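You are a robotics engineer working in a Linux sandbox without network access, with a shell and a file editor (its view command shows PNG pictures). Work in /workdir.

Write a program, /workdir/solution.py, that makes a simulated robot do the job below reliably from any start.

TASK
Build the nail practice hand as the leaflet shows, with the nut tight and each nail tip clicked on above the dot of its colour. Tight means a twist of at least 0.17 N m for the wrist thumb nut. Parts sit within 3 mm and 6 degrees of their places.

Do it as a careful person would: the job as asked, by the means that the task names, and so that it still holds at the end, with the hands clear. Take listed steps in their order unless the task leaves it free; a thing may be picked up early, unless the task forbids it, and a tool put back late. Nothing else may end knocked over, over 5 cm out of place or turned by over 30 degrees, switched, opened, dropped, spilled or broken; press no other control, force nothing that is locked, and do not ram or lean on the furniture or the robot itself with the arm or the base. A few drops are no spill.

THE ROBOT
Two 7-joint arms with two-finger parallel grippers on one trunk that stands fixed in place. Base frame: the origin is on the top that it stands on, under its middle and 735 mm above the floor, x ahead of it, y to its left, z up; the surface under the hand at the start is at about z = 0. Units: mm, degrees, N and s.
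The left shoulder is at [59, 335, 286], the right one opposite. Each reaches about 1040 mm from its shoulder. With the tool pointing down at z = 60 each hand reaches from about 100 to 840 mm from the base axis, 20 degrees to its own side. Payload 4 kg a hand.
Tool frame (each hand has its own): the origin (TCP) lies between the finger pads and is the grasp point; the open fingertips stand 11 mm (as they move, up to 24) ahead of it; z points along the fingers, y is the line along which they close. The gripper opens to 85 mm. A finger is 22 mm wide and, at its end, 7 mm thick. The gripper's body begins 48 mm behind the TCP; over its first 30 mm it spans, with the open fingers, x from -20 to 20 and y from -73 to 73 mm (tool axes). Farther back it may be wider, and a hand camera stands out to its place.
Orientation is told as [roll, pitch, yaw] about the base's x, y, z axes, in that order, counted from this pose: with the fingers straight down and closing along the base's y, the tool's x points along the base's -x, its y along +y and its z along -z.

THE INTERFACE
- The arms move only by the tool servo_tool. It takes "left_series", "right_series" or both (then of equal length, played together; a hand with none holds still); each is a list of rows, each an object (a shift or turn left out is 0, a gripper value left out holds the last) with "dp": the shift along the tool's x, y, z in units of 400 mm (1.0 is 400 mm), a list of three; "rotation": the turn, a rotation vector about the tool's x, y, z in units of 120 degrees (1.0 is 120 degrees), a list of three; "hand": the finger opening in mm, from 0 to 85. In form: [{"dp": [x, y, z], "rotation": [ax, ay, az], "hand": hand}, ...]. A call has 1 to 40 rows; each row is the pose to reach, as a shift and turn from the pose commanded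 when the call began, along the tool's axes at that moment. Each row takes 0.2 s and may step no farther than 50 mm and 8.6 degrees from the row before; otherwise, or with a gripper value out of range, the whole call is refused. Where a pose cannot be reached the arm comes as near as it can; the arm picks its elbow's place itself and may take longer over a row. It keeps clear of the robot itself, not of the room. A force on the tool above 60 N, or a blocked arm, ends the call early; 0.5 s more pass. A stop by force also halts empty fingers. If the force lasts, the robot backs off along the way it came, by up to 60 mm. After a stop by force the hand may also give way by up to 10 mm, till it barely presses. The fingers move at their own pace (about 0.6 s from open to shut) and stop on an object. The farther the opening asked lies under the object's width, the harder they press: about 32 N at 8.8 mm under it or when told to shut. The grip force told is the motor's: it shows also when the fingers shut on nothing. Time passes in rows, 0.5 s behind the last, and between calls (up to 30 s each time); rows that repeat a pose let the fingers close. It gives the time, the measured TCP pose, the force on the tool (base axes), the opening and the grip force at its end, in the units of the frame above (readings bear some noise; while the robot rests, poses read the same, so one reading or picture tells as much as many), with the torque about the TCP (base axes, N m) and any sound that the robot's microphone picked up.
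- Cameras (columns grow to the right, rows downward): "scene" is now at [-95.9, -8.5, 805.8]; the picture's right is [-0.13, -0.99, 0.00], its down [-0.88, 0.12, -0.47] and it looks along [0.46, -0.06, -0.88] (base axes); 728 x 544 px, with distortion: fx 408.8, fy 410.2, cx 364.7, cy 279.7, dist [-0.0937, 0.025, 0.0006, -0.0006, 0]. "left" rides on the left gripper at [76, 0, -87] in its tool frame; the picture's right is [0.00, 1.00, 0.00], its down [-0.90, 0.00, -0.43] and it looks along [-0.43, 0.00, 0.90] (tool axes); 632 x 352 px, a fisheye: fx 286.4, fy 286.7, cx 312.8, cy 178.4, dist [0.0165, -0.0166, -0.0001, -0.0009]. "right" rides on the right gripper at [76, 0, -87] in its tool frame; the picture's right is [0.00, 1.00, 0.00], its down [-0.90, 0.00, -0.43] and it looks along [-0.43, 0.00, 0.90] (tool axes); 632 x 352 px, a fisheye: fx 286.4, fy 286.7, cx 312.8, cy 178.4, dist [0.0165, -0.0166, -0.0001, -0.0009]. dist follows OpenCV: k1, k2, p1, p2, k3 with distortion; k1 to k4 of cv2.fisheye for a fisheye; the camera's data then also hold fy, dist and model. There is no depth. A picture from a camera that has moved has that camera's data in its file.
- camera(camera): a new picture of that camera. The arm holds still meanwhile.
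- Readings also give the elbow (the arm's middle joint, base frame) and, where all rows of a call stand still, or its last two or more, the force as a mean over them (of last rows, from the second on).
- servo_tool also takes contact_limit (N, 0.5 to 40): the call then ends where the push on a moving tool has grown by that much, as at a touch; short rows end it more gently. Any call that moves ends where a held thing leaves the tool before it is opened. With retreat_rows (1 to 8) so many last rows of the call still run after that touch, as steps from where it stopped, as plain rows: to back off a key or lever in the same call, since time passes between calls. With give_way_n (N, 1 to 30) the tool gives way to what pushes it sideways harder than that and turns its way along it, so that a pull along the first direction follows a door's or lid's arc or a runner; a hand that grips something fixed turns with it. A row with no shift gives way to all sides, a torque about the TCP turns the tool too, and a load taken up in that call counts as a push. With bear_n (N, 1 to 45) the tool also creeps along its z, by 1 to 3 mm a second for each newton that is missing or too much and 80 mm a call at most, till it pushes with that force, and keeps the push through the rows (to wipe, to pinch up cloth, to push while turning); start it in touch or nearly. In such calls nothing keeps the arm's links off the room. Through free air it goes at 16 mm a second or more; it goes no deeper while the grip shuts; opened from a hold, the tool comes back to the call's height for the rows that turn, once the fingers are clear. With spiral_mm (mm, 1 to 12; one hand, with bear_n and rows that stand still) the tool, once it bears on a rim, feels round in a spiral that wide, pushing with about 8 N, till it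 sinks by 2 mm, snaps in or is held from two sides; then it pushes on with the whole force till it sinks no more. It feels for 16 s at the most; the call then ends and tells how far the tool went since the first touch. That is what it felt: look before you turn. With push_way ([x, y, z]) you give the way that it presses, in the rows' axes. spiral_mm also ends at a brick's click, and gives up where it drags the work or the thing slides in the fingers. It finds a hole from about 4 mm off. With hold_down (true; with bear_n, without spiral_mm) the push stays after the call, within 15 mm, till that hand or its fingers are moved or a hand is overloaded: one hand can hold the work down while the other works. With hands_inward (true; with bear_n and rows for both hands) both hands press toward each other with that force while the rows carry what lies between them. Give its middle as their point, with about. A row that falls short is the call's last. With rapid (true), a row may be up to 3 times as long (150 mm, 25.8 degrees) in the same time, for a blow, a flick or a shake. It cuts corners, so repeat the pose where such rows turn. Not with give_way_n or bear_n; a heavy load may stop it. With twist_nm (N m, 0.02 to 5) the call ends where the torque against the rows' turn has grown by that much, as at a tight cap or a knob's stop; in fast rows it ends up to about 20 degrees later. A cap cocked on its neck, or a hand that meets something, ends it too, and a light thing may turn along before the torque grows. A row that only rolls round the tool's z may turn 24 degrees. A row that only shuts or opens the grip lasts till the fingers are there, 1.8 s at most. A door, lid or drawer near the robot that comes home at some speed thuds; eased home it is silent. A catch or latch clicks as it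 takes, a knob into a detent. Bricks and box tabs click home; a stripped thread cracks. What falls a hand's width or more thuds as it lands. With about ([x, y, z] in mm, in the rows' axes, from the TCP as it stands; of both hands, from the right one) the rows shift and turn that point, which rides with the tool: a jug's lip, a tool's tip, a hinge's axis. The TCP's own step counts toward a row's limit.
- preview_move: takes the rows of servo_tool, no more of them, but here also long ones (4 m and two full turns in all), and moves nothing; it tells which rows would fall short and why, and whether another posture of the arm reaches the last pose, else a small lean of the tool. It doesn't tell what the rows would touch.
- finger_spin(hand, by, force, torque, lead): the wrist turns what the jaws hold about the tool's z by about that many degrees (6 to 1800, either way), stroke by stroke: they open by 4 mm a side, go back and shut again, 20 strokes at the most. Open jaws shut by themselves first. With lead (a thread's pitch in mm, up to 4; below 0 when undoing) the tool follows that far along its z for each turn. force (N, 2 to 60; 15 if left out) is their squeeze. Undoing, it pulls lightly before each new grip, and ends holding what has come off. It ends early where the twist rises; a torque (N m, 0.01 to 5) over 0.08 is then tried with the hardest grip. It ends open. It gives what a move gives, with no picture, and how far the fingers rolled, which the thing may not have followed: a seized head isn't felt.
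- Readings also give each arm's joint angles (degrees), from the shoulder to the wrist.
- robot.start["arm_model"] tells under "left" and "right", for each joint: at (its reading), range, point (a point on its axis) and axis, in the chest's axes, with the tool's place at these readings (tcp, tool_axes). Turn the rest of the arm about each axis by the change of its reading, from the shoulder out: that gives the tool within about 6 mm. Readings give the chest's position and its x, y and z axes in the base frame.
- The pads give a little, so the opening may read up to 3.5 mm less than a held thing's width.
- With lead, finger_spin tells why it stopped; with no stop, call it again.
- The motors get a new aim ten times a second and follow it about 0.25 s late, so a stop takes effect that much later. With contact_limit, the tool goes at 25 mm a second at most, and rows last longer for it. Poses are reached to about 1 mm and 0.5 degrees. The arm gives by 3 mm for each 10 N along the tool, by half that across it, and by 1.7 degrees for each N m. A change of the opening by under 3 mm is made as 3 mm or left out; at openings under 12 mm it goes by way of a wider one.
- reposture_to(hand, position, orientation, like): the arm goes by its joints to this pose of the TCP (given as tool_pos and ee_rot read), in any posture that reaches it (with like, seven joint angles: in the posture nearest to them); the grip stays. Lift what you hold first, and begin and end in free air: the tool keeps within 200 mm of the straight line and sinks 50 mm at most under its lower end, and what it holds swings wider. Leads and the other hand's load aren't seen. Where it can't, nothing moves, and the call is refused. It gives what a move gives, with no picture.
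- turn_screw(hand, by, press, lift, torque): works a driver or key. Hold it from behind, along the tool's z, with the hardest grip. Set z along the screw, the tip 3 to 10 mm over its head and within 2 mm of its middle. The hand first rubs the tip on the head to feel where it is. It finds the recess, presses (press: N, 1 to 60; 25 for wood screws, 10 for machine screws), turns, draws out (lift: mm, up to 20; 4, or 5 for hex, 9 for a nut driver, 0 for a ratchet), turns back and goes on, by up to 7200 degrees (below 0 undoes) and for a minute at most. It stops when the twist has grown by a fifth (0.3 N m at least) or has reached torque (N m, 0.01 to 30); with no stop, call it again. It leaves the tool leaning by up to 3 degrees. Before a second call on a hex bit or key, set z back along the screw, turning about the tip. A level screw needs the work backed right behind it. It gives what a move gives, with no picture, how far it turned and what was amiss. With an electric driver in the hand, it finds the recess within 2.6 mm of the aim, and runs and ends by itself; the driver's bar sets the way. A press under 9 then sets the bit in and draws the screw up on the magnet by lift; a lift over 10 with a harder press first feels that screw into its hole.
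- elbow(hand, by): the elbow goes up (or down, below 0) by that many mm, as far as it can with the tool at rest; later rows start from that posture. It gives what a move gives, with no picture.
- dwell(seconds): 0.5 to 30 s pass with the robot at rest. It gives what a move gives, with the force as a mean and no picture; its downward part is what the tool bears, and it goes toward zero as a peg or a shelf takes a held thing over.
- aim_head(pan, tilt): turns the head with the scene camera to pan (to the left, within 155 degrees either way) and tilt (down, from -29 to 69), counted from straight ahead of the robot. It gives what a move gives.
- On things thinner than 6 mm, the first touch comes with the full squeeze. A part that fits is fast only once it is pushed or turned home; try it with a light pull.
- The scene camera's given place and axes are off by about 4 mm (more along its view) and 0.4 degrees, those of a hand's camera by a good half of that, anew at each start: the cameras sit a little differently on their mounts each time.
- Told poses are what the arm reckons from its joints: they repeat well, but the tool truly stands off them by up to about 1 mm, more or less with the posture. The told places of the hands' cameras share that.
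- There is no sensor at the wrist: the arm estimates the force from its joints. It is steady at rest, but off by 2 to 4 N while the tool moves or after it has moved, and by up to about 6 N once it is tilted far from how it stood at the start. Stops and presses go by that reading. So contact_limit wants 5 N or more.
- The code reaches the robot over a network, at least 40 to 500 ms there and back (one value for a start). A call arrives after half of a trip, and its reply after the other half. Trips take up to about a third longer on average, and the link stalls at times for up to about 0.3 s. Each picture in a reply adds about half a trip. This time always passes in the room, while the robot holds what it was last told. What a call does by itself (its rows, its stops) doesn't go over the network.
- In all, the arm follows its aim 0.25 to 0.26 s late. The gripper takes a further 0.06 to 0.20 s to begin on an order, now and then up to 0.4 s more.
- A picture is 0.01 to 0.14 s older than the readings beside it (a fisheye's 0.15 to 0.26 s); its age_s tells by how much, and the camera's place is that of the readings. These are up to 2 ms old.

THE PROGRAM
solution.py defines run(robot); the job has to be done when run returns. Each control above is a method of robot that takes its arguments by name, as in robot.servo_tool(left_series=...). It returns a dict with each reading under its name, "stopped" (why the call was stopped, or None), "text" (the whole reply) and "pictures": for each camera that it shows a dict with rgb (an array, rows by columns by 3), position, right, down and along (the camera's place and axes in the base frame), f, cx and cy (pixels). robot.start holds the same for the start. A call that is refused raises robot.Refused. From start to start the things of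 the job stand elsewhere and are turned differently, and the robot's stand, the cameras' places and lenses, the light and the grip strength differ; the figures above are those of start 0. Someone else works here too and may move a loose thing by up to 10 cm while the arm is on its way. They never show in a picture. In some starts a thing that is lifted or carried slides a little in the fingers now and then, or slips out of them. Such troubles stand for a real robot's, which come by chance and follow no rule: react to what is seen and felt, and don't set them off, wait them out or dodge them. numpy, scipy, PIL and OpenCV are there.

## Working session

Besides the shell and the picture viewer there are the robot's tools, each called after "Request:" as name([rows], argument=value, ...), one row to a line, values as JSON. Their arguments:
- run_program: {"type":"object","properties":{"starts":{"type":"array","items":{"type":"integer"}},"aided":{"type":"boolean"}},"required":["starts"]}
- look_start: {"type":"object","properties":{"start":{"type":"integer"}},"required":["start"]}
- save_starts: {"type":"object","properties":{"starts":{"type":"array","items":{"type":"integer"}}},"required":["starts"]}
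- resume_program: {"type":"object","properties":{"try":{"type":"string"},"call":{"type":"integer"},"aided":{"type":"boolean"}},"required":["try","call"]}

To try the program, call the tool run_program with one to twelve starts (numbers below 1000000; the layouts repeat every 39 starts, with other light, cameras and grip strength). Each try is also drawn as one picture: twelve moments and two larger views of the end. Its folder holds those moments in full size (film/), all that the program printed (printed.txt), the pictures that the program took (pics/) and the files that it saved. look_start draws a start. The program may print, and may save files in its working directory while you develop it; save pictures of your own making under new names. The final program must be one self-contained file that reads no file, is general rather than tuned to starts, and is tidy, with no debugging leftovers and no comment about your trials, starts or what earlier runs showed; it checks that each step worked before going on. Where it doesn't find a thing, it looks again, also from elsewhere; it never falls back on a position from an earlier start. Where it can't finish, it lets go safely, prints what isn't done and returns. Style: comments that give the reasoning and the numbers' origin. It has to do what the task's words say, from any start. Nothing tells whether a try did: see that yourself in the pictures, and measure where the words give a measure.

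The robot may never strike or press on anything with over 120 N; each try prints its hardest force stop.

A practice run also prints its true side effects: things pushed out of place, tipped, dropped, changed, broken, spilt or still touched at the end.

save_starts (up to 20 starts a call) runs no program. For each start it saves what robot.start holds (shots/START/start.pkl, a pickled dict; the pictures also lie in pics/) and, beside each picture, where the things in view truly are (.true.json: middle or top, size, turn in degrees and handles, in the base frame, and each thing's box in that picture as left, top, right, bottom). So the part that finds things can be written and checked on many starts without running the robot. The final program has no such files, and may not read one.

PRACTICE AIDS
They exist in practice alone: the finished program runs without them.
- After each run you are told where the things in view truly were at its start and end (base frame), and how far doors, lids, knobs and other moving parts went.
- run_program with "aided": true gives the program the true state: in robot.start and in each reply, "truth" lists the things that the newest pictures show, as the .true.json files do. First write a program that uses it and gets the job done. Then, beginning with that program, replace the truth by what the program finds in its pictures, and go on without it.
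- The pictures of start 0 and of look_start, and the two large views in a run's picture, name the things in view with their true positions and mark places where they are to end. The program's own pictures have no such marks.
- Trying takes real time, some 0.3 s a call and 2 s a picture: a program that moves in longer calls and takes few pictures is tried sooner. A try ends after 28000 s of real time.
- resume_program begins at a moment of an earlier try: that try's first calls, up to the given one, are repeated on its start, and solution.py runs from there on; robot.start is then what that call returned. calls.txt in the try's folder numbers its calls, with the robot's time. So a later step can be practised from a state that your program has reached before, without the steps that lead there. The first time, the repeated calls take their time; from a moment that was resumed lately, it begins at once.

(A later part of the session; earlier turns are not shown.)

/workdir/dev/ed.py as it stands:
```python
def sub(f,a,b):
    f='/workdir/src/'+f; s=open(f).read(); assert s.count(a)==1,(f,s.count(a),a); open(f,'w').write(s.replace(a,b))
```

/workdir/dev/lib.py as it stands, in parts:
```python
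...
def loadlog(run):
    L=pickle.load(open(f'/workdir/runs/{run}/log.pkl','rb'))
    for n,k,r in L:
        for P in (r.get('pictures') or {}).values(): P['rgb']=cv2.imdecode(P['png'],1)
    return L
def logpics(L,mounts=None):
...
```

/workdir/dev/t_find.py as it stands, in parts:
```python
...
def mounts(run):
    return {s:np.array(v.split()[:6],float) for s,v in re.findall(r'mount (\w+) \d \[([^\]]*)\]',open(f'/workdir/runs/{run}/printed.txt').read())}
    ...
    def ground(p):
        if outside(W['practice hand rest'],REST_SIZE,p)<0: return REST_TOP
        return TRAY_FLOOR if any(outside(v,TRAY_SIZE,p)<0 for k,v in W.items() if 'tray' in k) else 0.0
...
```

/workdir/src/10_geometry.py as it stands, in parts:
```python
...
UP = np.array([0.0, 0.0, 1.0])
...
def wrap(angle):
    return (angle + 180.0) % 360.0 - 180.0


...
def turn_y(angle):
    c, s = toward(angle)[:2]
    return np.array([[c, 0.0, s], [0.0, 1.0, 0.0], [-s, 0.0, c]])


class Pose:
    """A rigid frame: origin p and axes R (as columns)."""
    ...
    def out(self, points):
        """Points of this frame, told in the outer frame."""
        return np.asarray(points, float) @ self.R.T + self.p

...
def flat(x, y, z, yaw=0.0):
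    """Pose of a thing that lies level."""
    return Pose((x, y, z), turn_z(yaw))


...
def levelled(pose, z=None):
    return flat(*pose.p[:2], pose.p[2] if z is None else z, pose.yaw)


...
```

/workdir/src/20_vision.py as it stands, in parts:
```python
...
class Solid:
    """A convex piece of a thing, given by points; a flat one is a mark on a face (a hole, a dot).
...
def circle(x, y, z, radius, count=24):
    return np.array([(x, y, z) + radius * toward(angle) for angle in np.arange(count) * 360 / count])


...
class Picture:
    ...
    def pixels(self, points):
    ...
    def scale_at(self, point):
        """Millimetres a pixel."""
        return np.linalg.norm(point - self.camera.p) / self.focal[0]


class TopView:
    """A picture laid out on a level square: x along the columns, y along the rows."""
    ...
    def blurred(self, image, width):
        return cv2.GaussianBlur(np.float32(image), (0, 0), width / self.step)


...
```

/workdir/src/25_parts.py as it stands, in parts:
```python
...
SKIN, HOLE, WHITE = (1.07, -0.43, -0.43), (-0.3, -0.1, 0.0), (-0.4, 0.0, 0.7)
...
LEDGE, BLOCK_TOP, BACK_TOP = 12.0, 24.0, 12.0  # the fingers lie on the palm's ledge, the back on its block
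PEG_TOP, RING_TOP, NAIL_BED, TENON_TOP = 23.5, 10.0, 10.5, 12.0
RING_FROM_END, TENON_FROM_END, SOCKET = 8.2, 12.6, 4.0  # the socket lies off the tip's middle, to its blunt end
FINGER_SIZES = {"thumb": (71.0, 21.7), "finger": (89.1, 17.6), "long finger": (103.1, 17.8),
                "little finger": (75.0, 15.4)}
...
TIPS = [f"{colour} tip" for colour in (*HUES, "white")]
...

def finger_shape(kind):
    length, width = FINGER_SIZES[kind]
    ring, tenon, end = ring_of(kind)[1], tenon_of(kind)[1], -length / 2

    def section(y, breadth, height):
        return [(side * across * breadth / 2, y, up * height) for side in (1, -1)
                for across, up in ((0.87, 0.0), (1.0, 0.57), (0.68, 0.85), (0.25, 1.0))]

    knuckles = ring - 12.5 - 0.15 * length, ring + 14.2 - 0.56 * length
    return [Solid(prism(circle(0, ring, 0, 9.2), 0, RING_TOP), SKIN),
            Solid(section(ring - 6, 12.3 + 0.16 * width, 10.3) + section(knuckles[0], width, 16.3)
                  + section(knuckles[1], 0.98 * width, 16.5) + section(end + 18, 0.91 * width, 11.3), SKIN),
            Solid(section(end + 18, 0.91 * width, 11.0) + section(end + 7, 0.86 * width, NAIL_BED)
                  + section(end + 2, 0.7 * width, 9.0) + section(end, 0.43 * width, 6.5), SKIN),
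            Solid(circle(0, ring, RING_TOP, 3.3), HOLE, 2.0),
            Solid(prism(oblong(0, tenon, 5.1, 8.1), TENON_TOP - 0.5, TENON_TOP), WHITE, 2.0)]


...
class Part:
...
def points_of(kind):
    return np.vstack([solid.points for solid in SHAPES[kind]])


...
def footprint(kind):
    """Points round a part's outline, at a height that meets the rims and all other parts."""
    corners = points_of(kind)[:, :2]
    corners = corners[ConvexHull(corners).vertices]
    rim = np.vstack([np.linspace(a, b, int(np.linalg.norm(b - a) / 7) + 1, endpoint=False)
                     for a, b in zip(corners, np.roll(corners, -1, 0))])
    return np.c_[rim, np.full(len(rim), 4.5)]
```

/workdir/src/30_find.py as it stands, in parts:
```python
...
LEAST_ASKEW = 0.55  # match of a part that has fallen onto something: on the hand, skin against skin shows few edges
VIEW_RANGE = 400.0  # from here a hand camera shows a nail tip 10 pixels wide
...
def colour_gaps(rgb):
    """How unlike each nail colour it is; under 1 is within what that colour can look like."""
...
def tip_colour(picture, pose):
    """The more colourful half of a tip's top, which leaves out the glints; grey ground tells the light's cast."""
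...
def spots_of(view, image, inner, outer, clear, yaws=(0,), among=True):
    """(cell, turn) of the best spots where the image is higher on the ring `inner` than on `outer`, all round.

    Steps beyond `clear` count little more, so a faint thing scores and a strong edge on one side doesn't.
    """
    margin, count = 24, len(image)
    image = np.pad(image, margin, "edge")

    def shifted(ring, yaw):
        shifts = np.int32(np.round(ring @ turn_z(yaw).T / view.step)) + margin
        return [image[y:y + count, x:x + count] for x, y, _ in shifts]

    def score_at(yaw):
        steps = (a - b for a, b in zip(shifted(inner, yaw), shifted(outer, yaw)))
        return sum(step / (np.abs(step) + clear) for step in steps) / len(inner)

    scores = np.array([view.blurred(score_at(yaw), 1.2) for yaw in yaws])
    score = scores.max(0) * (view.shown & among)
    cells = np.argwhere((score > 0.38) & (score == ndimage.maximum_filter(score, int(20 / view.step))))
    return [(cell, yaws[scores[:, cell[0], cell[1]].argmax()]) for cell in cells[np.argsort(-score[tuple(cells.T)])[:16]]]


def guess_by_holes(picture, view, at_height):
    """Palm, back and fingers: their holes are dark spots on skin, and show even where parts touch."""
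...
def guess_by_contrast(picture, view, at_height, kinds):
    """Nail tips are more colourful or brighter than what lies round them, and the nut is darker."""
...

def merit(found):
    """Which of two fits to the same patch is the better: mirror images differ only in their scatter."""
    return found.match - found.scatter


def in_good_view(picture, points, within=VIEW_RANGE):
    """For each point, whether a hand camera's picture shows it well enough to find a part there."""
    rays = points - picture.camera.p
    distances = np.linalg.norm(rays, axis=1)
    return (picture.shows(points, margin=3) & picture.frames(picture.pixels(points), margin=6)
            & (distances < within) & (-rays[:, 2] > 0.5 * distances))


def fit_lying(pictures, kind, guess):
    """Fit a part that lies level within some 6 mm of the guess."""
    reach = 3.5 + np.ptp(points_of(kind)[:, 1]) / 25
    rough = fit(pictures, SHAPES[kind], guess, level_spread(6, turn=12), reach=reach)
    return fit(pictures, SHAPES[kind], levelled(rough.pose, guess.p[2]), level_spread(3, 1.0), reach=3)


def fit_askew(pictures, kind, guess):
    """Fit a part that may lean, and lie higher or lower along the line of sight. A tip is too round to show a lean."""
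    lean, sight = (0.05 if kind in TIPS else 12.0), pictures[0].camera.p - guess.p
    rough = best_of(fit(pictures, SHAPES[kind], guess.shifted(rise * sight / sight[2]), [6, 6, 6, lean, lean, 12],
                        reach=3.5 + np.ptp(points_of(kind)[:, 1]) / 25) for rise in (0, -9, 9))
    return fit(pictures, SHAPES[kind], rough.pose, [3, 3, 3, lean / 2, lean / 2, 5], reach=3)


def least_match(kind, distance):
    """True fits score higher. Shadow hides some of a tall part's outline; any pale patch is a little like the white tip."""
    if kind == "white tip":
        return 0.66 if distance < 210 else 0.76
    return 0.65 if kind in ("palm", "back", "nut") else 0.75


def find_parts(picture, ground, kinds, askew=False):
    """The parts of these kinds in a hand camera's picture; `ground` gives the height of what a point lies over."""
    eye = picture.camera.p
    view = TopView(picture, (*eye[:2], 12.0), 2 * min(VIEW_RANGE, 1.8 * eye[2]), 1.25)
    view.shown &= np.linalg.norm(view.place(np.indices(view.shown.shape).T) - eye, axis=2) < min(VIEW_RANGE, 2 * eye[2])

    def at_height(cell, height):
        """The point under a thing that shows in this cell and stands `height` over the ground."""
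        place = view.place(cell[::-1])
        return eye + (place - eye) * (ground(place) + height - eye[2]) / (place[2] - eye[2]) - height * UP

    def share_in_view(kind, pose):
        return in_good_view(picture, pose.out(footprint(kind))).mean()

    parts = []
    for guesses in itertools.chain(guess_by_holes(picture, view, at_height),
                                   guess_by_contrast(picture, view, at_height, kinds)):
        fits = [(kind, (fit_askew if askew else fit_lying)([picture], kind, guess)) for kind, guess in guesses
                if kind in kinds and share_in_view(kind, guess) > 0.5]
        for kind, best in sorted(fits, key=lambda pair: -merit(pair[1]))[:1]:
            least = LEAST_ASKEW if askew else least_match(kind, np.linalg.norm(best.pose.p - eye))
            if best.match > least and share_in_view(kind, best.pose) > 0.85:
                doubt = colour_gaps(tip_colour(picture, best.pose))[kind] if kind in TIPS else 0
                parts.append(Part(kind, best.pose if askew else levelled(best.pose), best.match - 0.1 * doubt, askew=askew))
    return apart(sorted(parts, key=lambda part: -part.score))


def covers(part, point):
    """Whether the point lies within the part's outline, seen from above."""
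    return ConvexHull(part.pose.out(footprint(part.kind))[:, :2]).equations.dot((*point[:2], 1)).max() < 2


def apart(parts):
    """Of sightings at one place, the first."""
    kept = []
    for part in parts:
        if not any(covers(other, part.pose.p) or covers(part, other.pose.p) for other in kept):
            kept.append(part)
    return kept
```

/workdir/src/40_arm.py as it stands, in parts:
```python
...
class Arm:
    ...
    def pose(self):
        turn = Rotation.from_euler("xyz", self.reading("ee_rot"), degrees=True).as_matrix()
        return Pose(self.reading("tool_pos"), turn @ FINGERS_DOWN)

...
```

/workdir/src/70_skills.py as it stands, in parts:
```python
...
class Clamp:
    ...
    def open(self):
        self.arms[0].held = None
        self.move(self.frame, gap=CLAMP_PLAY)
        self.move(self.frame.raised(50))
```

```bash
cd /workdir; cat src/40_arm.py; cat dev/lib.py dev/t_find.py dev/helpers.py
```

```text
# --------------------------------------------------------------------------
# The arms: reach, clearance and moves
# --------------------------------------------------------------------------
SIDES = {"left": 1, "right": -1}
SHOULDER = np.array([60.0, 330.0, 285.7])  # the left one; these lengths are those of arm_model
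UPPER_ARM, FOREARM, WRIST_TO_TCP = 420.8, 314.3, 309.5
JOINT_RANGE = np.array([175, 126, 175, 145, 175, 117, 175])
# Shoulder to wrist: the elbow's stops allow 243 to 735 mm; the rest is room for corrections.
NEAREST, FARTHEST = 256.0, 724.0
SWIVELS = np.arange(-45.0, 61.0, 7.5)  # of the elbow round the shoulder-wrist line, outward from on top
CAMERA_ON_TOOL = np.array([76.0, 0.0, -87.0])
JAW_WIDTH, JAW_THICK, WIDE_OPEN = 22.0, 7.0, 85.0
SIDE_LIMIT = 790.0  # no part of an arm goes farther sideways: a wall may stand at the table's end
FURNITURE_TOP = 330.0  # a counter beside the table, with what stands on it
PARK_HEIGHT = 430.0
SWEEP_STEP = np.array([36.0, 4.0, 36.0, 7.0, 7.0, 7.0])  # about one row's worth of each number of `to_sweep`


def fingertip_reach(opening):
    """How far the fingertips stand ahead of the TCP (measured by touching the table)."""
    return np.interp(opening, [0, 15, 25, 40, 60, 74, 85], [24.0, 24.0, 23.6, 22.3, 18.5, 14.6, 10.6])


@functools.cache
def jaw_points(opening):
    """Points all over the lower parts of both jaws."""
    tip = fingertip_reach(opening)
    return np.array([(x, side * (opening / 2 + depth * (JAW_THICK + 0.15 * up + 0.8 * max(up - 39, 0))), tip - up)
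                     for x in np.linspace(-JAW_WIDTH / 2, JAW_WIDTH / 2, 7) for side in (1, -1)
                     for depth in (0, 0.5, 1) for up in (0, 4, 9, 15, 22, 30, 39, 48, 57)])


def gripper_balls(opening):
    """Balls (x, y, z, radius) that cover the two jaws behind their pads, the gripper, its cameras and the wrist."""
    y = opening / 2 + 10
    return np.array([(0, y, -15, 17), (0, -y, -15, 17), (0, 50, -58, 25), (0, -50, -58, 25),
                     (0, 46, -90, 24), (0, -46, -90, 24), (0, 0, -100, 42), (-38, 0, -140, 26),
                     (82, 0, -105, 27), (65, 25, -155, 35), (65, -25, -155, 35),
                     (0, 0, -170, 50), (0, 0, -235, 50), (0, 0, -300, 52)], float)


def shoulder_of(side):
    return SHOULDER * (1, SIDES[side], 1)


def wrist_of(tool):
    return tool.p - WRIST_TO_TCP * tool.R[:, 2]


def spin_of(side, tool):
    """How far the hand's camera is turned from pointing away from the shoulder; mostly the last joint's doing."""
    return wrap(tool.yaw + 180 - bearing(wrist_of(tool) - shoulder_of(side)))


def balls_gap(first, second):
    return (cdist(first[:, :3], second[:, :3]) - first[:, 3:] - second[:, 3]).min()


def best_posture(side, tool):
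    """(discomfort, joint angles, elbow) of the easiest posture for a tool pose, or None.

    The links' small sideways offsets are left out, which is good to a degree or two.
    """
    sign, shoulder, wrist = SIDES[side], shoulder_of(side), wrist_of(tool)
    span = np.linalg.norm(wrist - shoulder)
    if not NEAREST <= span <= FARTHEST:
        return None
    axis = (wrist - shoulder) / span
    along = (UPPER_ARM ** 2 - FOREARM ** 2 + span ** 2) / (2 * span)
    # An upper arm that passes the vertical leaves the shoulder's joints half a turn round.
    outward = np.degrees(np.arccos(axis[2]) - np.arccos(along / UPPER_ARM))
    if outward < 4:
        return None
    top = UP - axis[2] * axis
    top /= np.linalg.norm(top) + 1e-9
    swivel = np.radians(SWIVELS)[:, None]
    elbows = shoulder + along * axis + np.sqrt(UPPER_ARM ** 2 - along ** 2) * (
        np.cos(swivel) * top + np.sin(swivel) * sign * np.cross(top, axis))
    # Each pair of joints points the next link; the later links are then told in that link's axes.
    links = np.stack([elbows - shoulder, wrist - elbows, np.tile(tool.R[:, 2], (len(elbows), 1)),
                      np.tile(-tool.R[:, 0], (len(elbows), 1))])
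    joints = []
    for k in range(3):
        x, y, z = links[..., 0], links[..., 1], links[..., 2]
        swing, bend = np.arctan2(y[k], x[k]), np.arctan2(np.hypot(x[k], y[k]), z[k])
        if k == 2:  # a nearly straight wrist bends the other way rather than swing half round
            other_way = (np.abs(swing) > np.pi / 2) & (bend < np.radians(45))
            swing, bend = np.where(other_way, swing - np.sign(swing) * np.pi, swing), np.where(other_way, -bend, bend)
        x, y = np.cos(swing) * x + np.sin(swing) * y, np.cos(swing) * y - np.sin(swing) * x
        links = np.stack([np.cos(bend) * x - np.sin(bend) * z, y, np.cos(bend) * z + np.sin(bend) * x], -1)
        joints += [swing * (sign if k else -sign), bend]
    joints.append(sign * np.arctan2(links[3, :, 1], links[3, :, 0]))
    joints = np.degrees(joints).T
    room = JOINT_RANGE - np.abs(joints)
    cost = (np.abs(SWIVELS - 12) / 15 + np.maximum(25 - room[:, [0, 2, 4, 6]], 0).sum(1) / 5
            + np.maximum(10 - room[:, 5], 0) / 2 + np.maximum(15 - np.abs(joints[:, 5]), 0) / 8)
    cost[room[:, [0, 1, 2, 4, 5, 6]].min(1) < 4] = np.inf
    cost[np.abs(sign * joints[:, 6] + spin_of(side, tool)) > 180] = np.inf  # wound up by more than half a turn
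    k = np.argmin(cost)
    if np.isinf(cost[k]):
        return None
    return cost[k] + (max(span - 690, 0) + max(290 - span, 0)) / 10 + max(14 - outward, 0) / 4, joints[k], elbows[k]


def to_sweep(side, tool, joints):
    """A pose as the wrist's radius, bearing and height round the shoulder, and the hand's roll, pitch and spin.

    Straight lines in these numbers keep the wrist within reach, and the last joint off its stops:
    it can't turn right round, so it tells which whole turn the spin is counted in.
    """
    wrist = wrist_of(tool) - shoulder_of(side)
    roll, pitch, yaw = Rotation.from_matrix(tool.R @ FINGERS_DOWN).as_euler("xyz", degrees=True)
    spin = -SIDES[side] * joints[6]
    spin += wrap(yaw + 180 - bearing(wrist) - spin)
    return np.array([np.hypot(*wrist[:2]), bearing(wrist), wrist[2], roll, pitch, spin])


def from_sweep(side, place):
    radius, direction, height, roll, pitch, spin = place
    axes = Rotation.from_euler("xyz", (roll, pitch, direction + spin - 180), degrees=True).as_matrix() @ FINGERS_DOWN
    return Pose(shoulder_of(side) + radius * toward(direction) + height * UP + WRIST_TO_TCP * axes[:, 2], axes)


def connect(first, last, is_free):
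    """Places from the first to the last with free legs between them, or None.

    Where the straight way is blocked, paths grow at random from both ends till two of them meet.
    """
    chance, paths = np.random.default_rng(0), ([[first]], [[last]])
    head, tail = [first], [last]
    for k in range(1500):
        if is_free(head[-1], tail[0]):
            places = head + tail
            for place in places[1:-1]:  # cut the corners that can be cut
                at = next(i for i, each in enumerate(places) if each is place)
                if is_free(places[at - 1], places[at + 1]):
                    del places[at]
            return places
        own, others = paths[k % 2], paths[1 - k % 2]
        path = own[chance.integers(len(own))]
        place = path[-1] + SWEEP_STEP * (chance.normal(0, (2, 2, 2, 0.3, 1.5, 4)) + (0, 0, 1, 0, 0, 0))
        if is_free(path[-1], place) if own is paths[0] else is_free(place, path[-1]):
            own.append(path + [place])
            nearest = min(others, key=lambda other: np.linalg.norm((other[-1] - place) / SWEEP_STEP))
            head, tail = (own[-1], nearest[::-1]) if own is paths[0] else (nearest, own[-1][::-1])
    return None


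class Arm:
    """One arm.

    Rows count from the commanded pose, which is never told, and each move ends some 0.25 mm off it
    at random. So `aim` keeps a reckoning of it that leans on the readings only bit by bit.
    """

    def __init__(self, cell, side):
        self.cell, self.robot, self.side = cell, cell.robot, side
        self.aim = self.pose
        self.mount = np.zeros(6)  # the hand camera's true place and turn against the told ones
        self.glare = 0.0  # how much of its recent pictures was overexposed; from a third on, parts get hard to tell
        self.held, self.grip = None, 0.0
        self.setbacks = []  # tool axes with which something has gone wrong, so that a retry prefers others
        # High and out to its own side, it is clear of the other arm and of the head's view.
        place = shoulder_of(side) + 450 * toward(30 * SIDES[side])
        self.parking = tool_pose((*place[:2], PARK_HEIGHT), -60 * SIDES[side])
        self.parked_bulk = self.bulk(self.parking, best_posture(side, self.parking)[2], WIDE_OPEN)

    def reading(self, name):
        return np.array(self.cell.readings[f"{self.side}_{name}"], float)

    @property
    def pose(self):
        turn = Rotation.from_euler("xyz", self.reading("ee_rot"), degrees=True).as_matrix()
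        return Pose(self.reading("tool_pos"), turn @ FINGERS_DOWN)

    @property
    def force(self):
        return self.reading("contact_force")

    @property
    def opening(self):
        return float(self.reading("opening"))

    def bulk(self, tool, elbow, opening):
        """Balls (x, y, z, radius) that cover the hand and then the arm's two long links."""
        hand, wrist, shoulder = gripper_balls(opening), wrist_of(tool), shoulder_of(self.side)
        links = [wrist + (elbow - wrist) * k / 4 for k in (1, 2, 3, 4)]
        links += [elbow + (shoulder - elbow) * k / 5 for k in (1, 2, 3)]
        return np.c_[np.vstack([tool.out(hand[:, :3]), links]), np.r_[hand[:, 3], [60.0] * 3, [72.0] * 4]]

    def discomfort(self, tool, opening=WIDE_OPEN, margin=8.0, beside=None):
        """How awkward a pose is; infinite where it is out of reach, or too near a thing or the other arm.

        That arm is taken to be parked, unless `beside` gives its bulk.
        """
        posture = best_posture(self.side, tool)
        if posture is None:
            return np.inf
        balls, shoulder = self.bulk(tool, posture[2], opening), shoulder_of(self.side)
        hand, body = balls[:-7], balls[2:]
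        gap = min((self.cell.distance_to_room(balls[:, :3], self.side) - balls[:, 3]).min(),
                  (self.cell.distance_to_work(body[:, :3]) - body[:, 3]).min(),
                  (post_distance(hand[:, :3], shoulder[:2], 52.0, shoulder[2] + 50) - hand[:, 3]).min(),
                  balls_gap(balls, self.cell.other_than(self).parked_bulk if beside is None else beside))
        if gap < margin:
            return np.inf
        setbacks = sum(np.abs(tool.R - axes).max() < 0.1 for axes in self.setbacks)
        return posture[0] + max(30 - gap, 0) / 10 + 6 * setbacks + 25 * max(self.glare - 0.33, 0)

    def rows(self, poses, opening=None):
        steps = [self.aim.inverse() * pose for pose in poses]
        return [{"dp": list(step.p / 400.0), **({} if opening is None else {"hand": float(opening)}),
                 "rotation": list(Rotation.from_matrix(step.R).as_rotvec(degrees=True) / 120.0)} for step in steps]

    def follow(self, poses, opening=None, pressing=False, **options):
        """Go through the poses, one row each. Gives the reason for a stop, or None."""
        stopped = self.cell.call("servo_tool", **{f"{self.side}_series": self.rows(poses, opening)}, **options)["stopped"]
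        off = poses[-1].step_to(self.pose)
        if stopped:
            self.aim = self.pose
        elif pressing:  # the arm gives way, so the reading says nothing of the aim
            self.aim = poses[-1]
        else:
            fell_short = np.linalg.norm(off[:3]) > 2.5 or np.linalg.norm(off[3:]) > 1.5
            self.aim = poses[-1].nudged(off if fell_short else 0.35 * off)
        if self.held and (self.opening < self.grip - 3 or "left the tool" in (stopped or "")):
            kind, self.held = self.held.kind, None
            self.cell.last_seen[kind] = self.pose.p
            raise Trouble(f"the {kind} has slipped out of the jaws")
        return stopped

    def line(self, goal, step=40.0, rest=0, **options):
        """A straight move in rows of at most `step` mm and 7 degrees, then `rest` rows of standing still."""
        return self.follow(between(self.aim, goal, step, most=40 - rest) + [goal] * rest, **options)

    def command(self, name, **arguments):
        """Any other control that moves this arm."""
        reply = self.cell.call(name, hand=self.side, **arguments)
        self.aim = self.pose
        return reply

    def set_jaws(self, opening):
        if abs(self.opening - opening) > 1.5:
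            self.follow([self.aim] * 3, opening=opening, pressing=True)

    def lowest(self, tool, *openings):
        """Height of the lowest point of the jaws and of what they hold."""
        points = [jaw_points(opening) for opening in openings]
        points += [self.held.pose.out(points_of(self.held.kind))] if self.held else []
        return tool.out(np.vstack(points))[:, 2].min()

    def route(self, goal, opening):
        """Rows that lead to the goal clear of everything; None if there are none."""
        start, posture, other = self.aim, best_posture(self.side, goal), self.cell.other_than(self)
        if posture is None:
            return None
        beside = None if other.is_parked else other.bulk(other.pose, other.reading("elbow"), other.opening)

        def leg(first, last):
            if abs(last[5]) > max(abs(first[5]), 185):
                return None
            poses = []
            for place in np.linspace(first, last, int(np.linalg.norm((last - first) / SWEEP_STEP)) + 2):
                pose = from_sweep(self.side, place)
                pose = pose.raised(max(self.cell.passing_height(pose.p) - self.lowest(pose, opening, self.opening), 0))
                # The ends may be tight, but in between there is room for the arm's cutting of corners.
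                margin = min(3 + 0.15 * min(np.linalg.norm(pose.p - end.p) for end in (start, goal)), 20)
                if poses and np.isinf(self.discomfort(pose, opening, margin, beside)):
                    return None
                poses.append(pose)
            return poses

        places = connect(to_sweep(self.side, start, self.reading("joint angles")), to_sweep(self.side, goal, posture[1]), leg)
        if places is None:
            return None
        corners = [start, *itertools.chain(*(leg(a, b) for a, b in zip(places, places[1:]))), goal]
        return [row for a, b in zip(corners, corners[1:]) for row in between(a, b, 42.0, 8.0)]

    def travel(self, goal, opening=None):
        """Go anywhere. Gives whether the arm got there."""
        rows = self.route(goal, self.opening if opening is None else opening)
        if rows is None: print("NO ROUTE", self.side, self.pose.p, heading_and_lean(self.pose), goal.p, heading_and_lean(goal))  # DEV
        if rows is None:
            return False
        while rows:  # in pieces, so that neither the hand nor the elbow strays far from the route
            count = next((max(k, 4) for k, row in enumerate(rows[:16]) if self.is_stretched(row)), 16)
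            piece, rows = rows[:count], rows[count:]
            stopped = self.follow(piece, opening=opening)
            if stopped:
                raise Trouble(f"the {self.side} arm was stopped on its way: {stopped}")
            if np.linalg.norm(self.pose.p - piece[-1].p) > 15:
                print("STRAYED", self.side, self.pose.p, piece[-1].p, self.reading("joint angles"))  # DEV
                return False
            self.raise_elbow()
        self.line(goal, rest=1)
        off = self.pose.step_to(goal)
        return np.linalg.norm(off[:3]) < 5 and np.linalg.norm(off[3:]) < 3

    def is_stretched(self, tool):
        """Reaching so far, the elbow lies low over the leaflet, and it swings most as the hand turns."""
        wrist = wrist_of(tool)
        return np.linalg.norm(wrist - shoulder_of(self.side)) > 620 and wrist[2] < 520

    @property
    def is_twisted(self):
        """A wrist that passes near the straight may end bent the other way, and then its joints soon run out."""
        return self.reading("joint angles")[5] < -45

    def raise_elbow(self):
        """The elbow drifts round the shoulder-wrist line as the hand turns; bring it back on top."""
        shoulder = shoulder_of(self.side)
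        axis = wrist_of(self.pose) - shoulder
        axis /= np.linalg.norm(axis)
        out = self.reading("elbow") - shoulder
        out -= (out @ axis) * axis
        highest = np.linalg.norm(out) * np.hypot(axis[0], axis[1])
        swivel, sag = (30, 10) if self.is_stretched(self.pose) else (50, 40)
        if out[2] < np.cos(np.radians(swivel)) * highest and highest - out[2] > sag:
            print("elbow", self.side, self.reading("joint angles"))  # DEV
            self.command("elbow", by=0.97 * highest - out[2])
            print("  ->", self.reading("joint angles"))  # DEV

    @property
    def is_parked(self):
        return np.linalg.norm(self.pose.p - self.parking.p) < 20

    def park(self):
        """Stand aside, with the joints unwound."""
        if not self.is_parked and not any(self.travel(self.parking) for _ in range(2)):
            self.line(self.pose.raised(max(PARK_HEIGHT - self.pose.p[2], 0)))
        joints = best_posture(self.side, self.parking)[1]
        angles = Rotation.from_matrix(self.parking.R @ FINGERS_DOWN).as_euler("xyz", degrees=True)
        for _ in range(3):  # the robot's own search for a way doesn't always succeed
            unwound = self.is_parked and np.abs(self.reading("joint angles") - joints).max() < 120
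            # A move by the joints isn't checked against the room and may dip by 50 mm, so only up high.
            if unwound or self.pose.p[2] < FURNITURE_TOP + 50:
                break
            print("REPOSTURE", self.side, self.pose.p, self.reading("joint angles"))  # DEV
            with contextlib.suppress(Trouble):
                self.command("reposture_to", position=list(self.parking.p), orientation=list(angles), like=list(joints))
        if not self.is_parked:
            raise Trouble(f"the {self.side} arm finds no way out")
import sys,glob;sys.path.insert(0,'/workdir/dev')
for _f in sorted(glob.glob('/workdir/src/[0-8]*.py')): exec(compile(open(_f).read(),_f,'exec'))
from data import *
import pickle,os
def tpose(t): return flat(t['centre'][0],t['centre'][1],t['foot_top_z'][0],t['yaw'])
def toolpose(e):
    s=e['cam'];r=e['read'];return Pose(r[s+'_tool_pos'],Rotation.from_euler('xyz',r[s+'_ee_rot'],degrees=True).as_matrix()@FINGERS_DOWN)
MOUNT=pickle.load(open('/workdir/tmp/mount.pkl','rb')) if os.path.exists('/workdir/tmp/mount.pkl') else {}
def pic(e,s=None):
    b=[] if e['cam']=='scene' else [(toolpose(e),jaw_solids(e['read'][e['cam']+'_opening']))]
    return Picture(e['P'],MOUNT.get((s,e['cam']),np.zeros(6)),b)
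def crop(p,centre,half,zoom,edges=(),pose=None,pts=()):
    c=p.pixels(np.asarray(centre,float));h=half/p.scale_at(np.asarray(centre,float));z=zoom/(2*h)
    M=np.array([[z,0,zoom/2-z*c[0]],[0,z,zoom/2-z*c[1]]]);im=cv2.warpAffine(p.rgb,M,(zoom,zoom),flags=cv2.INTER_CUBIC).clip(0,255).astype(np.uint8)
    def dot(uv,col):
        for q in (uv*z+M[:,2]).reshape(-1,2): cv2.circle(im,tuple(int(v) for v in q*16),16,col,-1,cv2.LINE_AA,4)
    for e in edges:
        if e.picture is p:
            dot(p.pixels(pose.out(e.points)),(0,0,255));dot(e.found[e.weights>.3],(0,200,0))
    for q in pts: dot(p.pixels(q),(255,0,255))
    return im
def loadlog(run):
    L=pickle.load(open(f'/workdir/runs/{run}/log.pkl','rb'))
    for n,k,r in L:
        for P in (r.get('pictures') or {}).values(): P['rgb']=cv2.imdecode(P['png'],1)
    return L
def logpics(L,mounts=None):
    out=[];read=L[0][2]
    for i,(n,k,r) in enumerate(L):
        if 'left_tool_pos' in r: read=r
        if n=='camera' and 'pictures' in r:
            cam=k['camera'];e={'cam':cam,'read':read,'P':r['pictures'][cam]}
            b=[] if cam=='scene' else [(toolpose(e),jaw_solids(read[cam+'_opening']))]
            out.append((i,cam,Picture(e['P'],(mounts or {}).get(cam,np.zeros(6)),b),r.get('truth'),read))
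    return out
# t_find.py RUN[:cam] ... : recall and false finds of find_parts on a run's looking pictures
from lib import *
import re
KIND={'palm piece':'palm','hand back piece':'back','wrist thumb nut':'nut','practice thumb':'thumb','practice finger':'finger','practice long finger':'long finger','practice little finger':'little finger',**{c+' nail tip':c+' tip' for c in ('red','white','pink','purple','teal')}}
def mounts(run):
    return {s:np.array(v.split()[:6],float) for s,v in re.findall(r'mount (\w+) \d \[([^\]]*)\]',open(f'/workdir/runs/{run}/printed.txt').read())}
def world(L,upto):
    W={}
    for n,k,r in L[:upto+1]:
        for t in r.get('truth') or []:
            if t['name'].endswith(('rest','tray','leaflet')): W[t['name']]=tpose(t)
    def ground(p):
        if outside(W['practice hand rest'],REST_SIZE,p)<0: return REST_TOP
        return TRAY_FLOOR if any(outside(v,TRAY_SIZE,p)<0 for k,v in W.items() if 'tray' in k) else 0.0
    return W,ground
if __name__=='__main__':
  for a in sys.argv[1:]:
    run,*cam=a.split(':');L=loadlog(run);hit=Counter();tot=Counter();false=[]
    P=[e for e in logpics(L,mounts(run)) if e[1]!='scene' and (not cam or e[1]==cam[0]) and e[4][e[1]+'_opening']>80 and e[0]>45]
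    P=[e for e in P if any(KIND.get(t['name']) in FINGER_SIZES and t['foot_top_z'][0]<6 and in_good_view(e[2],tpose(t).out(footprint(KIND[t['name']])),330).all() for t in e[3])]
    for i,c,p,T,r in P[::max(1,len(P)//14)]:
        W,ground=world(L,i);T=[(KIND[t['name']],t) for t in T if t['name'] in KIND]
        p=p.behind([(W['practice hand leaflet'],SHAPES['leaflet']),(W['practice hand rest'],SHAPES['rest'][1:])]+[(tpose(t),SHAPES[k]) for k,t in T if t['foot_top_z'][0]>10])
        F=find_parts(p,ground,KIT)
        for k,t in T:
            if k not in TIPS and t['foot_top_z'][0]<6 and in_good_view(p,tpose(t).out(footprint(k)),330).all():
                tot[k]+=1;hit[k]+=any(f.kind==k and not differ(f.pose,tpose(t),6,8 if k!='nut' else 180) for f in F)
        false+=[(i,f.kind,round(float(f.score),2)) for f in F if not any(f.kind==k and not differ(f.pose,tpose(t),8,10 if k not in TIPS+['nut'] else 180) for k,t in T)]
    print(a,{k:f'{hit[k]}/{tot[k]}' for k in tot},'false',false,flush=True)
def show(p): return f'{p.p.round(1)} yaw {p.yaw:.1f} tilt {p.tilt:.1f}'
def tru(kind,near):
    c=[t for t in REC.truth or [] if KIND.get(t['name'],t['name'])==kind]
    if not c: return ''
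    t=min(c,key=lambda t:np.linalg.norm(np.array(t['centre'])-near));return f"T{[int(v) for v in t['centre'][:2]]} z{t['foot_top_z'][0]:.0f} yaw {t['yaw']:.0f} tilt {t['tilt']}"
```

```bash
cd /workdir; ls runs | tail -12; grep -H ^DROP runs/027*/printed.txt | sed 's/runs.027_//; s/.printed.txt:DROP//' | cut -c1-150; cat dev/ed.py; cat dev/sheet.py
```

```text
024_start15
025_start9
026_start0
026_start1
026_start2
026_start20
026_start23
026_start5
027_start11
027_start3
027_start4
027_start7
start11 slip little finger 150 [328. 210.   0.] ([355.0, 171.0, 22.0], -105.0, 0, [14.0, 30.0]) rest [54. 44. 22.]
start11 slip little finger 196 [270. 305.   0.] ([305.0, 271.0, 35.0], -112.0, 21, [13.0, 56.0]) rest [-44. -10.  35.]
start11 slip finger 224 [227. 182.   0.] ([227.0, 183.0, 30.0], -75.0, 13, [12.0, 48.0]) rest [ 47. -84.  30.]
start11 slip thumb 275 [382.  95.   0.] ([399.0, 81.0, 8.0], -32.0, 0, [0.0, 16.0]) rest [142.  92.   8.]
start11 slip thumb 296 [335. 165.   0.] ([373.0, 137.0, 22.0], -4.0, 0, [14.0, 30.0]) rest [87. 63. 22.]
start11 slip thumb 317 [330. 159.   0.] ([335.0, 167.0, 36.0], -63.0, 25, [22.0, 51.0]) rest [59. 24. 36.]
start11 slip finger 344 [387. 227.   0.] ([403.0, 225.0, 46.0], -39.0, 0, [38.0, 54.0]) rest [-2. 90. 46.]
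start11 slip long finger 371 [341. 100.   0.] ([348.0, 92.0, 20.0], -6.0, 3, [9.0, 31.0]) rest [133.  40.  20.]
start3 turn little finger 177 [780. -53.   0.] ([776.0, -51.0, 12.0], 61.0, 175, [1.0, 23.0]) rest [ 213. -126.   12.]
start3 slip finger 213 [499. -13.   0.] ([477.0, -25.0, 22.0], 49.0, 0, [14.0, 30.0]) rest [-84. -78.  22.]
start3 slip finger 235 [578. -12.   0.] ([519.0, 8.0, 33.0], 22.0, 19, [13.0, 54.0]) rest [-39. -48.  33.]
start3 slip thumb 268 [370. -18.   0.] ([343.0, -33.0, 12.0], 122.0, 0, [4.0, 20.0]) rest [-218.  -76.   12.]
start3 slip thumb 291 [505.  44.   0.] ([418.0, 83.0, 8.0], -166.0, 0, [0.0, 16.0]) rest [-134.   34.    8.]
start3 slip thumb 329 [462.  93.   0.] ([411.0, 105.0, 9.0], -13.0, 169, [-5.0, 22.0]) rest [-140.   56.    9.]
start3 slip finger 362 [525.  25.   0.] ([519.0, 8.0, 33.0], 22.0, 20, [13.0, 54.0]) rest [-39. -48.  33.]
start3 slip long finger 399 [558.   2.   0.] ([556.0, 2.0, 34.0], 14.0, 0, [26.0, 42.0]) rest [ -3. -57.  34.]
start4 slip little finger 127 [271. 141.   0.] ([277.0, 118.0, 46.0], 162.0, 0, [38.0, 54.0]) rest [-57.  29.  46.]
start4 slip finger 152 [278. 124.   0.] ([353.0, 62.0, 13.0], 95.0, 168, [-4.0, 30.0]) rest [-130.   89.   13.]
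start7 turn little finger 124 [384. 439.   0.] ([390.0, 459.0, 12.0], 1.0, 90, [1.0, 22.0]) rest [-247.   83.   12.]
start7 slip finger 152 [313.  61.   0.] ([340.0, 22.0, 13.0], 2.0, 90, [3.0, 23.0]) rest [191.  40.  13.]
start7 slip thumb 183 [348.  58.   0.] ([362.0, 72.0, 14.0], -28.0, 11, [-1.0, 29.0]) rest [141.  62.  14.]
start7 slip finger 214 [355. 134.   0.] ([377.0, 107.0, 21.0], -111.0, 9, [9.0, 33.0]) rest [105.  76.  21.]
start7 slip long finger 242 [255. 193.   0.] ([288.0, 159.0, 24.0], 111.0, 169, [9.0, 39.0]) rest [ 55. -14.  24.]
def sub(f,a,b):
    f='/workdir/src/'+f; s=open(f).read(); assert s.count(a)==1,(f,s.count(a),a); open(f,'w').write(s.replace(a,b))
# sheet.py RUN:call RUN:call ...  -> tmp/s.png (first picture at or after each call)
from lib import *
ims=[];cache={}
for a in sys.argv[1:]:
    run,c=a.split(':');L=cache.get(run) or cache.setdefault(run,pickle.load(open(f'/workdir/runs/{run}/log.pkl','rb')))
    i=next(i for i in range(int(c),len(L)) if L[i][0]=='camera' and L[i][1]['camera']!='scene')
    im=cv2.imdecode(list(L[i][2]['pictures'].values())[0]['png'],1);cv2.putText(im,f'{run}:{i}',(5,15),0,.5,(255,0,0),1);ims.append(im)
if len(ims)%2: ims.append(0*ims[0])
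cv2.imwrite('/workdir/tmp/s.png',np.vstack([np.hstack(ims[k:k+2]) for k in range(0,len(ims),2)])[...,::-1])
```

```bash
cd /workdir; cp -r src tmp/src_bak_1345; cd dev; cat > _a.py <<'E'
from ed import sub
sub('25_parts.py','''            Solid(circle(0, ring, RING_TOP, 3.3), HOLE, 2.0),
''','''            *(Solid(circle(0, ring, z, 3.3), HOLE, 2.0) for z in (0, RING_TOP)),
''')
sub('25_parts.py','''def finger_shape(kind):''','''def rolled(pose, angle):
    """A finger's pose after rolling about its long axis."""
    return pose * Pose(FINGER_AXIS * UP, turn_y(angle)) * flat(0, 0, -FINGER_AXIS)


def finger_shape(kind):''')
sub('25_parts.py','''PEG_TOP, RING_TOP, NAIL_BED, TENON_TOP = 23.5, 10.0, 10.5, 12.0''','''PEG_TOP, RING_TOP, NAIL_BED, TENON_TOP, FINGER_AXIS = 23.5, 10.0, 10.5, 12.0, 8.0''')
s=open('/workdir/src/30_find.py').read()
a=s.index('def find_parts');b=s.index('def covers')
s=s[:a]+'''def near_view(picture):
    """A top view of what a hand camera's picture shows well."""
    eye = picture.camera.p
    view = TopView(picture, (*eye[:2], 12.0), 2 * min(VIEW_RANGE, 1.8 * eye[2]), 1.25)
    view.shown &= np.linalg.norm(view.place(np.indices(view.shown.shape).T) - eye, axis=2) < min(VIEW_RANGE, 2 * eye[2])
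    return view


def under(picture, view, ground, cell, height):
    """The point under a thing that shows in this cell and stands `height` over the ground."""
    eye, place = picture.camera.p, view.place(cell[::-1])
    return eye + (place - eye) * (ground(place) + height - eye[2]) / (place[2] - eye[2]) - height * UP


def share_in_view(picture, kind, pose):
    return in_good_view(picture, pose.out(footprint(kind))).mean()


def find_parts(picture, ground, kinds):
    """The parts of these kinds that lie flat; `ground` gives the height of what a point lies over."""
    view, parts = near_view(picture), []
    at_height = functools.partial(under, picture, view, ground)
    for guesses in itertools.chain(guess_by_holes(picture, view, at_height),
                                   guess_by_contrast(picture, view, at_height, kinds)):
        fits = [(kind, fit_lying([picture], kind, guess)) for kind, guess in guesses
                if kind in kinds and share_in_view(picture, kind, guess) > 0.5]
        for kind, best in sorted(fits, key=lambda pair: -merit(pair[1]))[:1]:
            least = least_match(kind, np.linalg.norm(best.pose.p - picture.camera.p))
            if best.match > least and share_in_view(picture, kind, best.pose) > 0.85:
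                doubt = colour_gaps(tip_colour(picture, best.pose))[kind] if kind in TIPS else 0
                parts.append(Part(kind, levelled(best.pose), best.match - 0.1 * doubt))
    return apart(sorted(parts, key=lambda part: -part.score))


def find_fallen(picture, kind):
    """Sightings of a part that may lie any way up, and on top of the rest or the hand; the best first."""
    view, fits = near_view(picture), []
    for height in (6.0, 24.0, 42.0):
        at_height = functools.partial(under, picture, view, lambda place, height=height: height)
        guesses = [guess for guesses in itertools.chain(guess_by_holes(picture, view, at_height),
                                                        guess_by_contrast(picture, view, at_height, [kind]))
                   for its_kind, guess in guesses if its_kind == kind]
        if kind in FINGER_SIZES:
            guesses += [rolled(guess, 180) for guess in guesses] + list(guess_by_bars(view, at_height, kind))
        fits += [fit_askew([picture], kind, guess) for guess in guesses if share_in_view(picture, kind, guess) > 0.7]
    return apart([Part(kind, found.pose, found.match) for found in sorted(fits, key=lambda found: -found.match)
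                  if found.match > LEAST_ASKEW and found.seen > 0.7])


'''+s[b:]
s=s.replace('''def merit(found):''','''def guess_by_bars(view, at_height, kind):
    """A finger that lies on its side shows no hole, only a bar of skin."""
    end = FINGER_SIZES[kind][0] / 2
    sides = [(side, y) for side in (1, -1) for y in np.linspace(-0.7 * end, 0.7 * end, 5)]
    inner, outer = (np.array([(side * across, y, 0) for side, y in sides] + [(0, way * along, 0) for way in (1, -1)] * 2)
                    for across, along in ((2, end - 7), (14, end + 7)))
    for cell, yaw in spots_of(view, view.blurred(view.rgb @ np.float32(SKIN), 1.5), inner, outer, 10, range(0, 180, 9)):
        yield from (rolled(flat(*at_height(cell, FINGER_AXIS), yaw + turn), roll) for turn in (0, 180) for roll in (90, -90))


def merit(found):''')
s=s.replace("margin, count = 24, len(image)","margin, count = 50, len(image)")
s=s.replace("ConvexHull(part.pose.out(footprint(part.kind))[:, :2])","ConvexHull(part.pose.out(points_of(part.kind))[:, :2])")
open('/workdir/src/30_find.py','w').write(s)
E
python3 _a.py; cat > t_fall.py <<'E'
from t_find import *
import time
CASES=[]
for run in ['027_start11','027_start3','027_start4','027_start7']:
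    for m in re.finditer(r'^DROP \w+ ([a-z ]+) (\d+) .*?\(\[([^\]]*)\], (\S+), (\S+), \[([^\]]*)\]',open(f'/workdir/runs/{run}/printed.txt').read(),re.M):
        c=np.array(m[3].split(','),float);tilt=float(m[5]);z=float(m[6].split(',')[0])
        if tilt>2 or z>16: CASES.append((run,m[1],int(m[2]),c,float(m[4]),tilt))
LOGS={}
def casepics(run,call,n=4):
    if run not in LOGS: LOGS.clear();L=loadlog(run);LOGS[run]=L,logpics(L,mounts(run))
    L,P=LOGS[run];return L,[e for e in P if e[0]>=call-1 and e[1]!='scene'][:n]
def mid(kind,pose): return pose.out((0,0,8))
if __name__=='__main__':
  for run,kind,call,c,yaw,tilt in CASES:
    L,P=casepics(run,call);print(run,kind,call,c,yaw,tilt)
    for i,cam,p,T,r in P[:3]:
        t0=time.time();F=find_fallen(p,kind);o=[]
        for f in F[:4]:
            ok=np.linalg.norm(p.pixels(mid(kind,f.pose))-p.pixels(c))*p.scale_at(c)<9
            o.append(f"{'HIT' if ok else 'x'} {f.score:.2f}"+(f" dz{mid(kind,f.pose)[2]-c[2]:.0f} dyaw{wrap(f.pose.yaw-yaw):.0f} t{f.pose.tilt:.0f}" if ok else ''))
        print('   ',i,f'{time.time()-t0:.0f}s',len(F),' | '.join(o),flush=True)
E
export OMP_NUM_THREADS=1 OPENBLAS_NUM_THREADS=1; timeout 570 python3 t_fall.py
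```

```text
027_start11 little finger 196 [305. 271.  35.] -112.0 21.0
    195 22s 5 HIT 0.79 dz1 dyaw-2 t22 | x 0.78 | x 0.77 | x 0.61
    198 23s 3 HIT 0.79 dz3 dyaw-2 t23 | x 0.75 | x 0.58
    201 20s 5 HIT 0.84 dz-1 dyaw-2 t19 | x 0.72 | x 0.71 | x 0.64
027_start11 finger 224 [227. 183.  30.] -75.0 13.0
    223 15s 4 HIT 0.97 dz-0 dyaw0 t11 | x 0.84 | x 0.82 | x 0.59
    226 14s 4 HIT 0.96 dz2 dyaw0 t13 | x 0.78 | x 0.74 | x 0.56
    229 12s 1 HIT 0.97 dz0 dyaw0 t13
027_start11 thumb 317 [335. 167.  36.] -63.0 25.0
    316 18s 1 x 0.80
    319 15s 4 HIT 0.87 dz4 dyaw3 t30 | x 0.78 | x 0.66 | x 0.61
    322 14s 4 HIT 0.83 dz2 dyaw2 t26 | x 0.74 | x 0.58 | x 0.57
027_start11 finger 344 [403. 225.  46.] -39.0 0.0
    343 19s 4 x 0.92 | x 0.85 | HIT 0.66 dz1 dyaw0 t1 | x 0.57
    346 16s 6 x 0.82 | x 0.65 | x 0.63 | x 0.56
    349 21s 2 x 0.90 | x 0.78
027_start11 long finger 371 [348.  92.  20.] -6.0 3.0
    370 17s 4 HIT 0.97 dz0 dyaw-0 t2 | x 0.73 | x 0.56 | x 0.55
    373 12s 2 HIT 0.94 dz1 dyaw0 t3 | x 0.76
    376 13s 3 HIT 0.96 dz0 dyaw-0 t4 | x 0.73 | x 0.55
027_start3 little finger 177 [776. -51.  12.] 61.0 175.0
    176 14s 4 HIT 0.99 dz-4 dyaw180 t179 | x 0.62 | x 0.56 | x 0.56
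    180 14s 3 HIT 0.97 dz-1 dyaw180 t175 | x 0.63 | x 0.57
    184 13s 1 HIT 0.98 dz0 dyaw180 t179
027_start3 finger 235 [519.   8.  33.] 22.0 19.0
    234 12s 5 HIT 0.93 dz3 dyaw-3 t20 | x 0.71 | x 0.70 | x 0.59
    237 13s 9 HIT 0.92 dz2 dyaw-3 t20 | x 0.78 | x 0.78 | x 0.71
    240 18s 8 HIT 0.95 dz2 dyaw-3 t20 | x 0.80 | x 0.78 | x 0.68
027_start3 thumb 329 [411. 105.   9.] -13.0 169.0
    328 17s 4 HIT 0.97 dz3 dyaw-179 t165 | x 0.81 | x 0.56 | x 0.55
    331 15s 2 HIT 0.97 dz-2 dyaw-179 t169 | x 0.75
    334 10s 1 HIT 0.97 dz-1 dyaw-180 t169
027_start3 finger 362 [519.   8.  33.] 22.0 20.0
    361 21s 8 x 0.92 | x 0.84 | x 0.83 | x 0.79
    364 18s 7 x 0.91 | x 0.90 | x 0.77 | x 0.72
    367 17s 6 x 0.92 | x 0.80 | x 0.79 | x 0.69
027_start3 long finger 399 [556.   2.  34.] 14.0 0.0
    398 19s 5 HIT 0.90 dz0 dyaw0 t2 | x 0.70 | x 0.66 | x 0.62
    401 19s 5 HIT 0.91 dz1 dyaw0 t2 | x 0.71 | x 0.69 | x 0.69
    404 14s 6 x 0.83 | x 0.70 | x 0.69 | x 0.63
027_start4 little finger 127 [277. 118.  46.] 162.0 0.0
    126 17s 5 x 0.88 | x 0.60 | x 0.60 | x 0.57
    129 16s 2 x 0.56 | x 0.56
    132 18s 5 x 0.82 | x 0.76 | x 0.61 | x 0.56
027_start4 finger 152 [353.  62.  13.] 95.0 168.0
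    151 18s 0 
    154 12s 2 HIT 0.98 dz0 dyaw-180 t165 | x 0.56
```

```bash
cd /workdir/dev; export OMP_NUM_THREADS=1 OPENBLAS_NUM_THREADS=1; python3 sheet.py 027_start11:343 027_start11:346 027_start4:126 027_start4:132 027_start3:404 027_start3:361; grep -n "def find_fallen" ../src/30_find.py
```

```text
279:def find_fallen(picture, kind):
```

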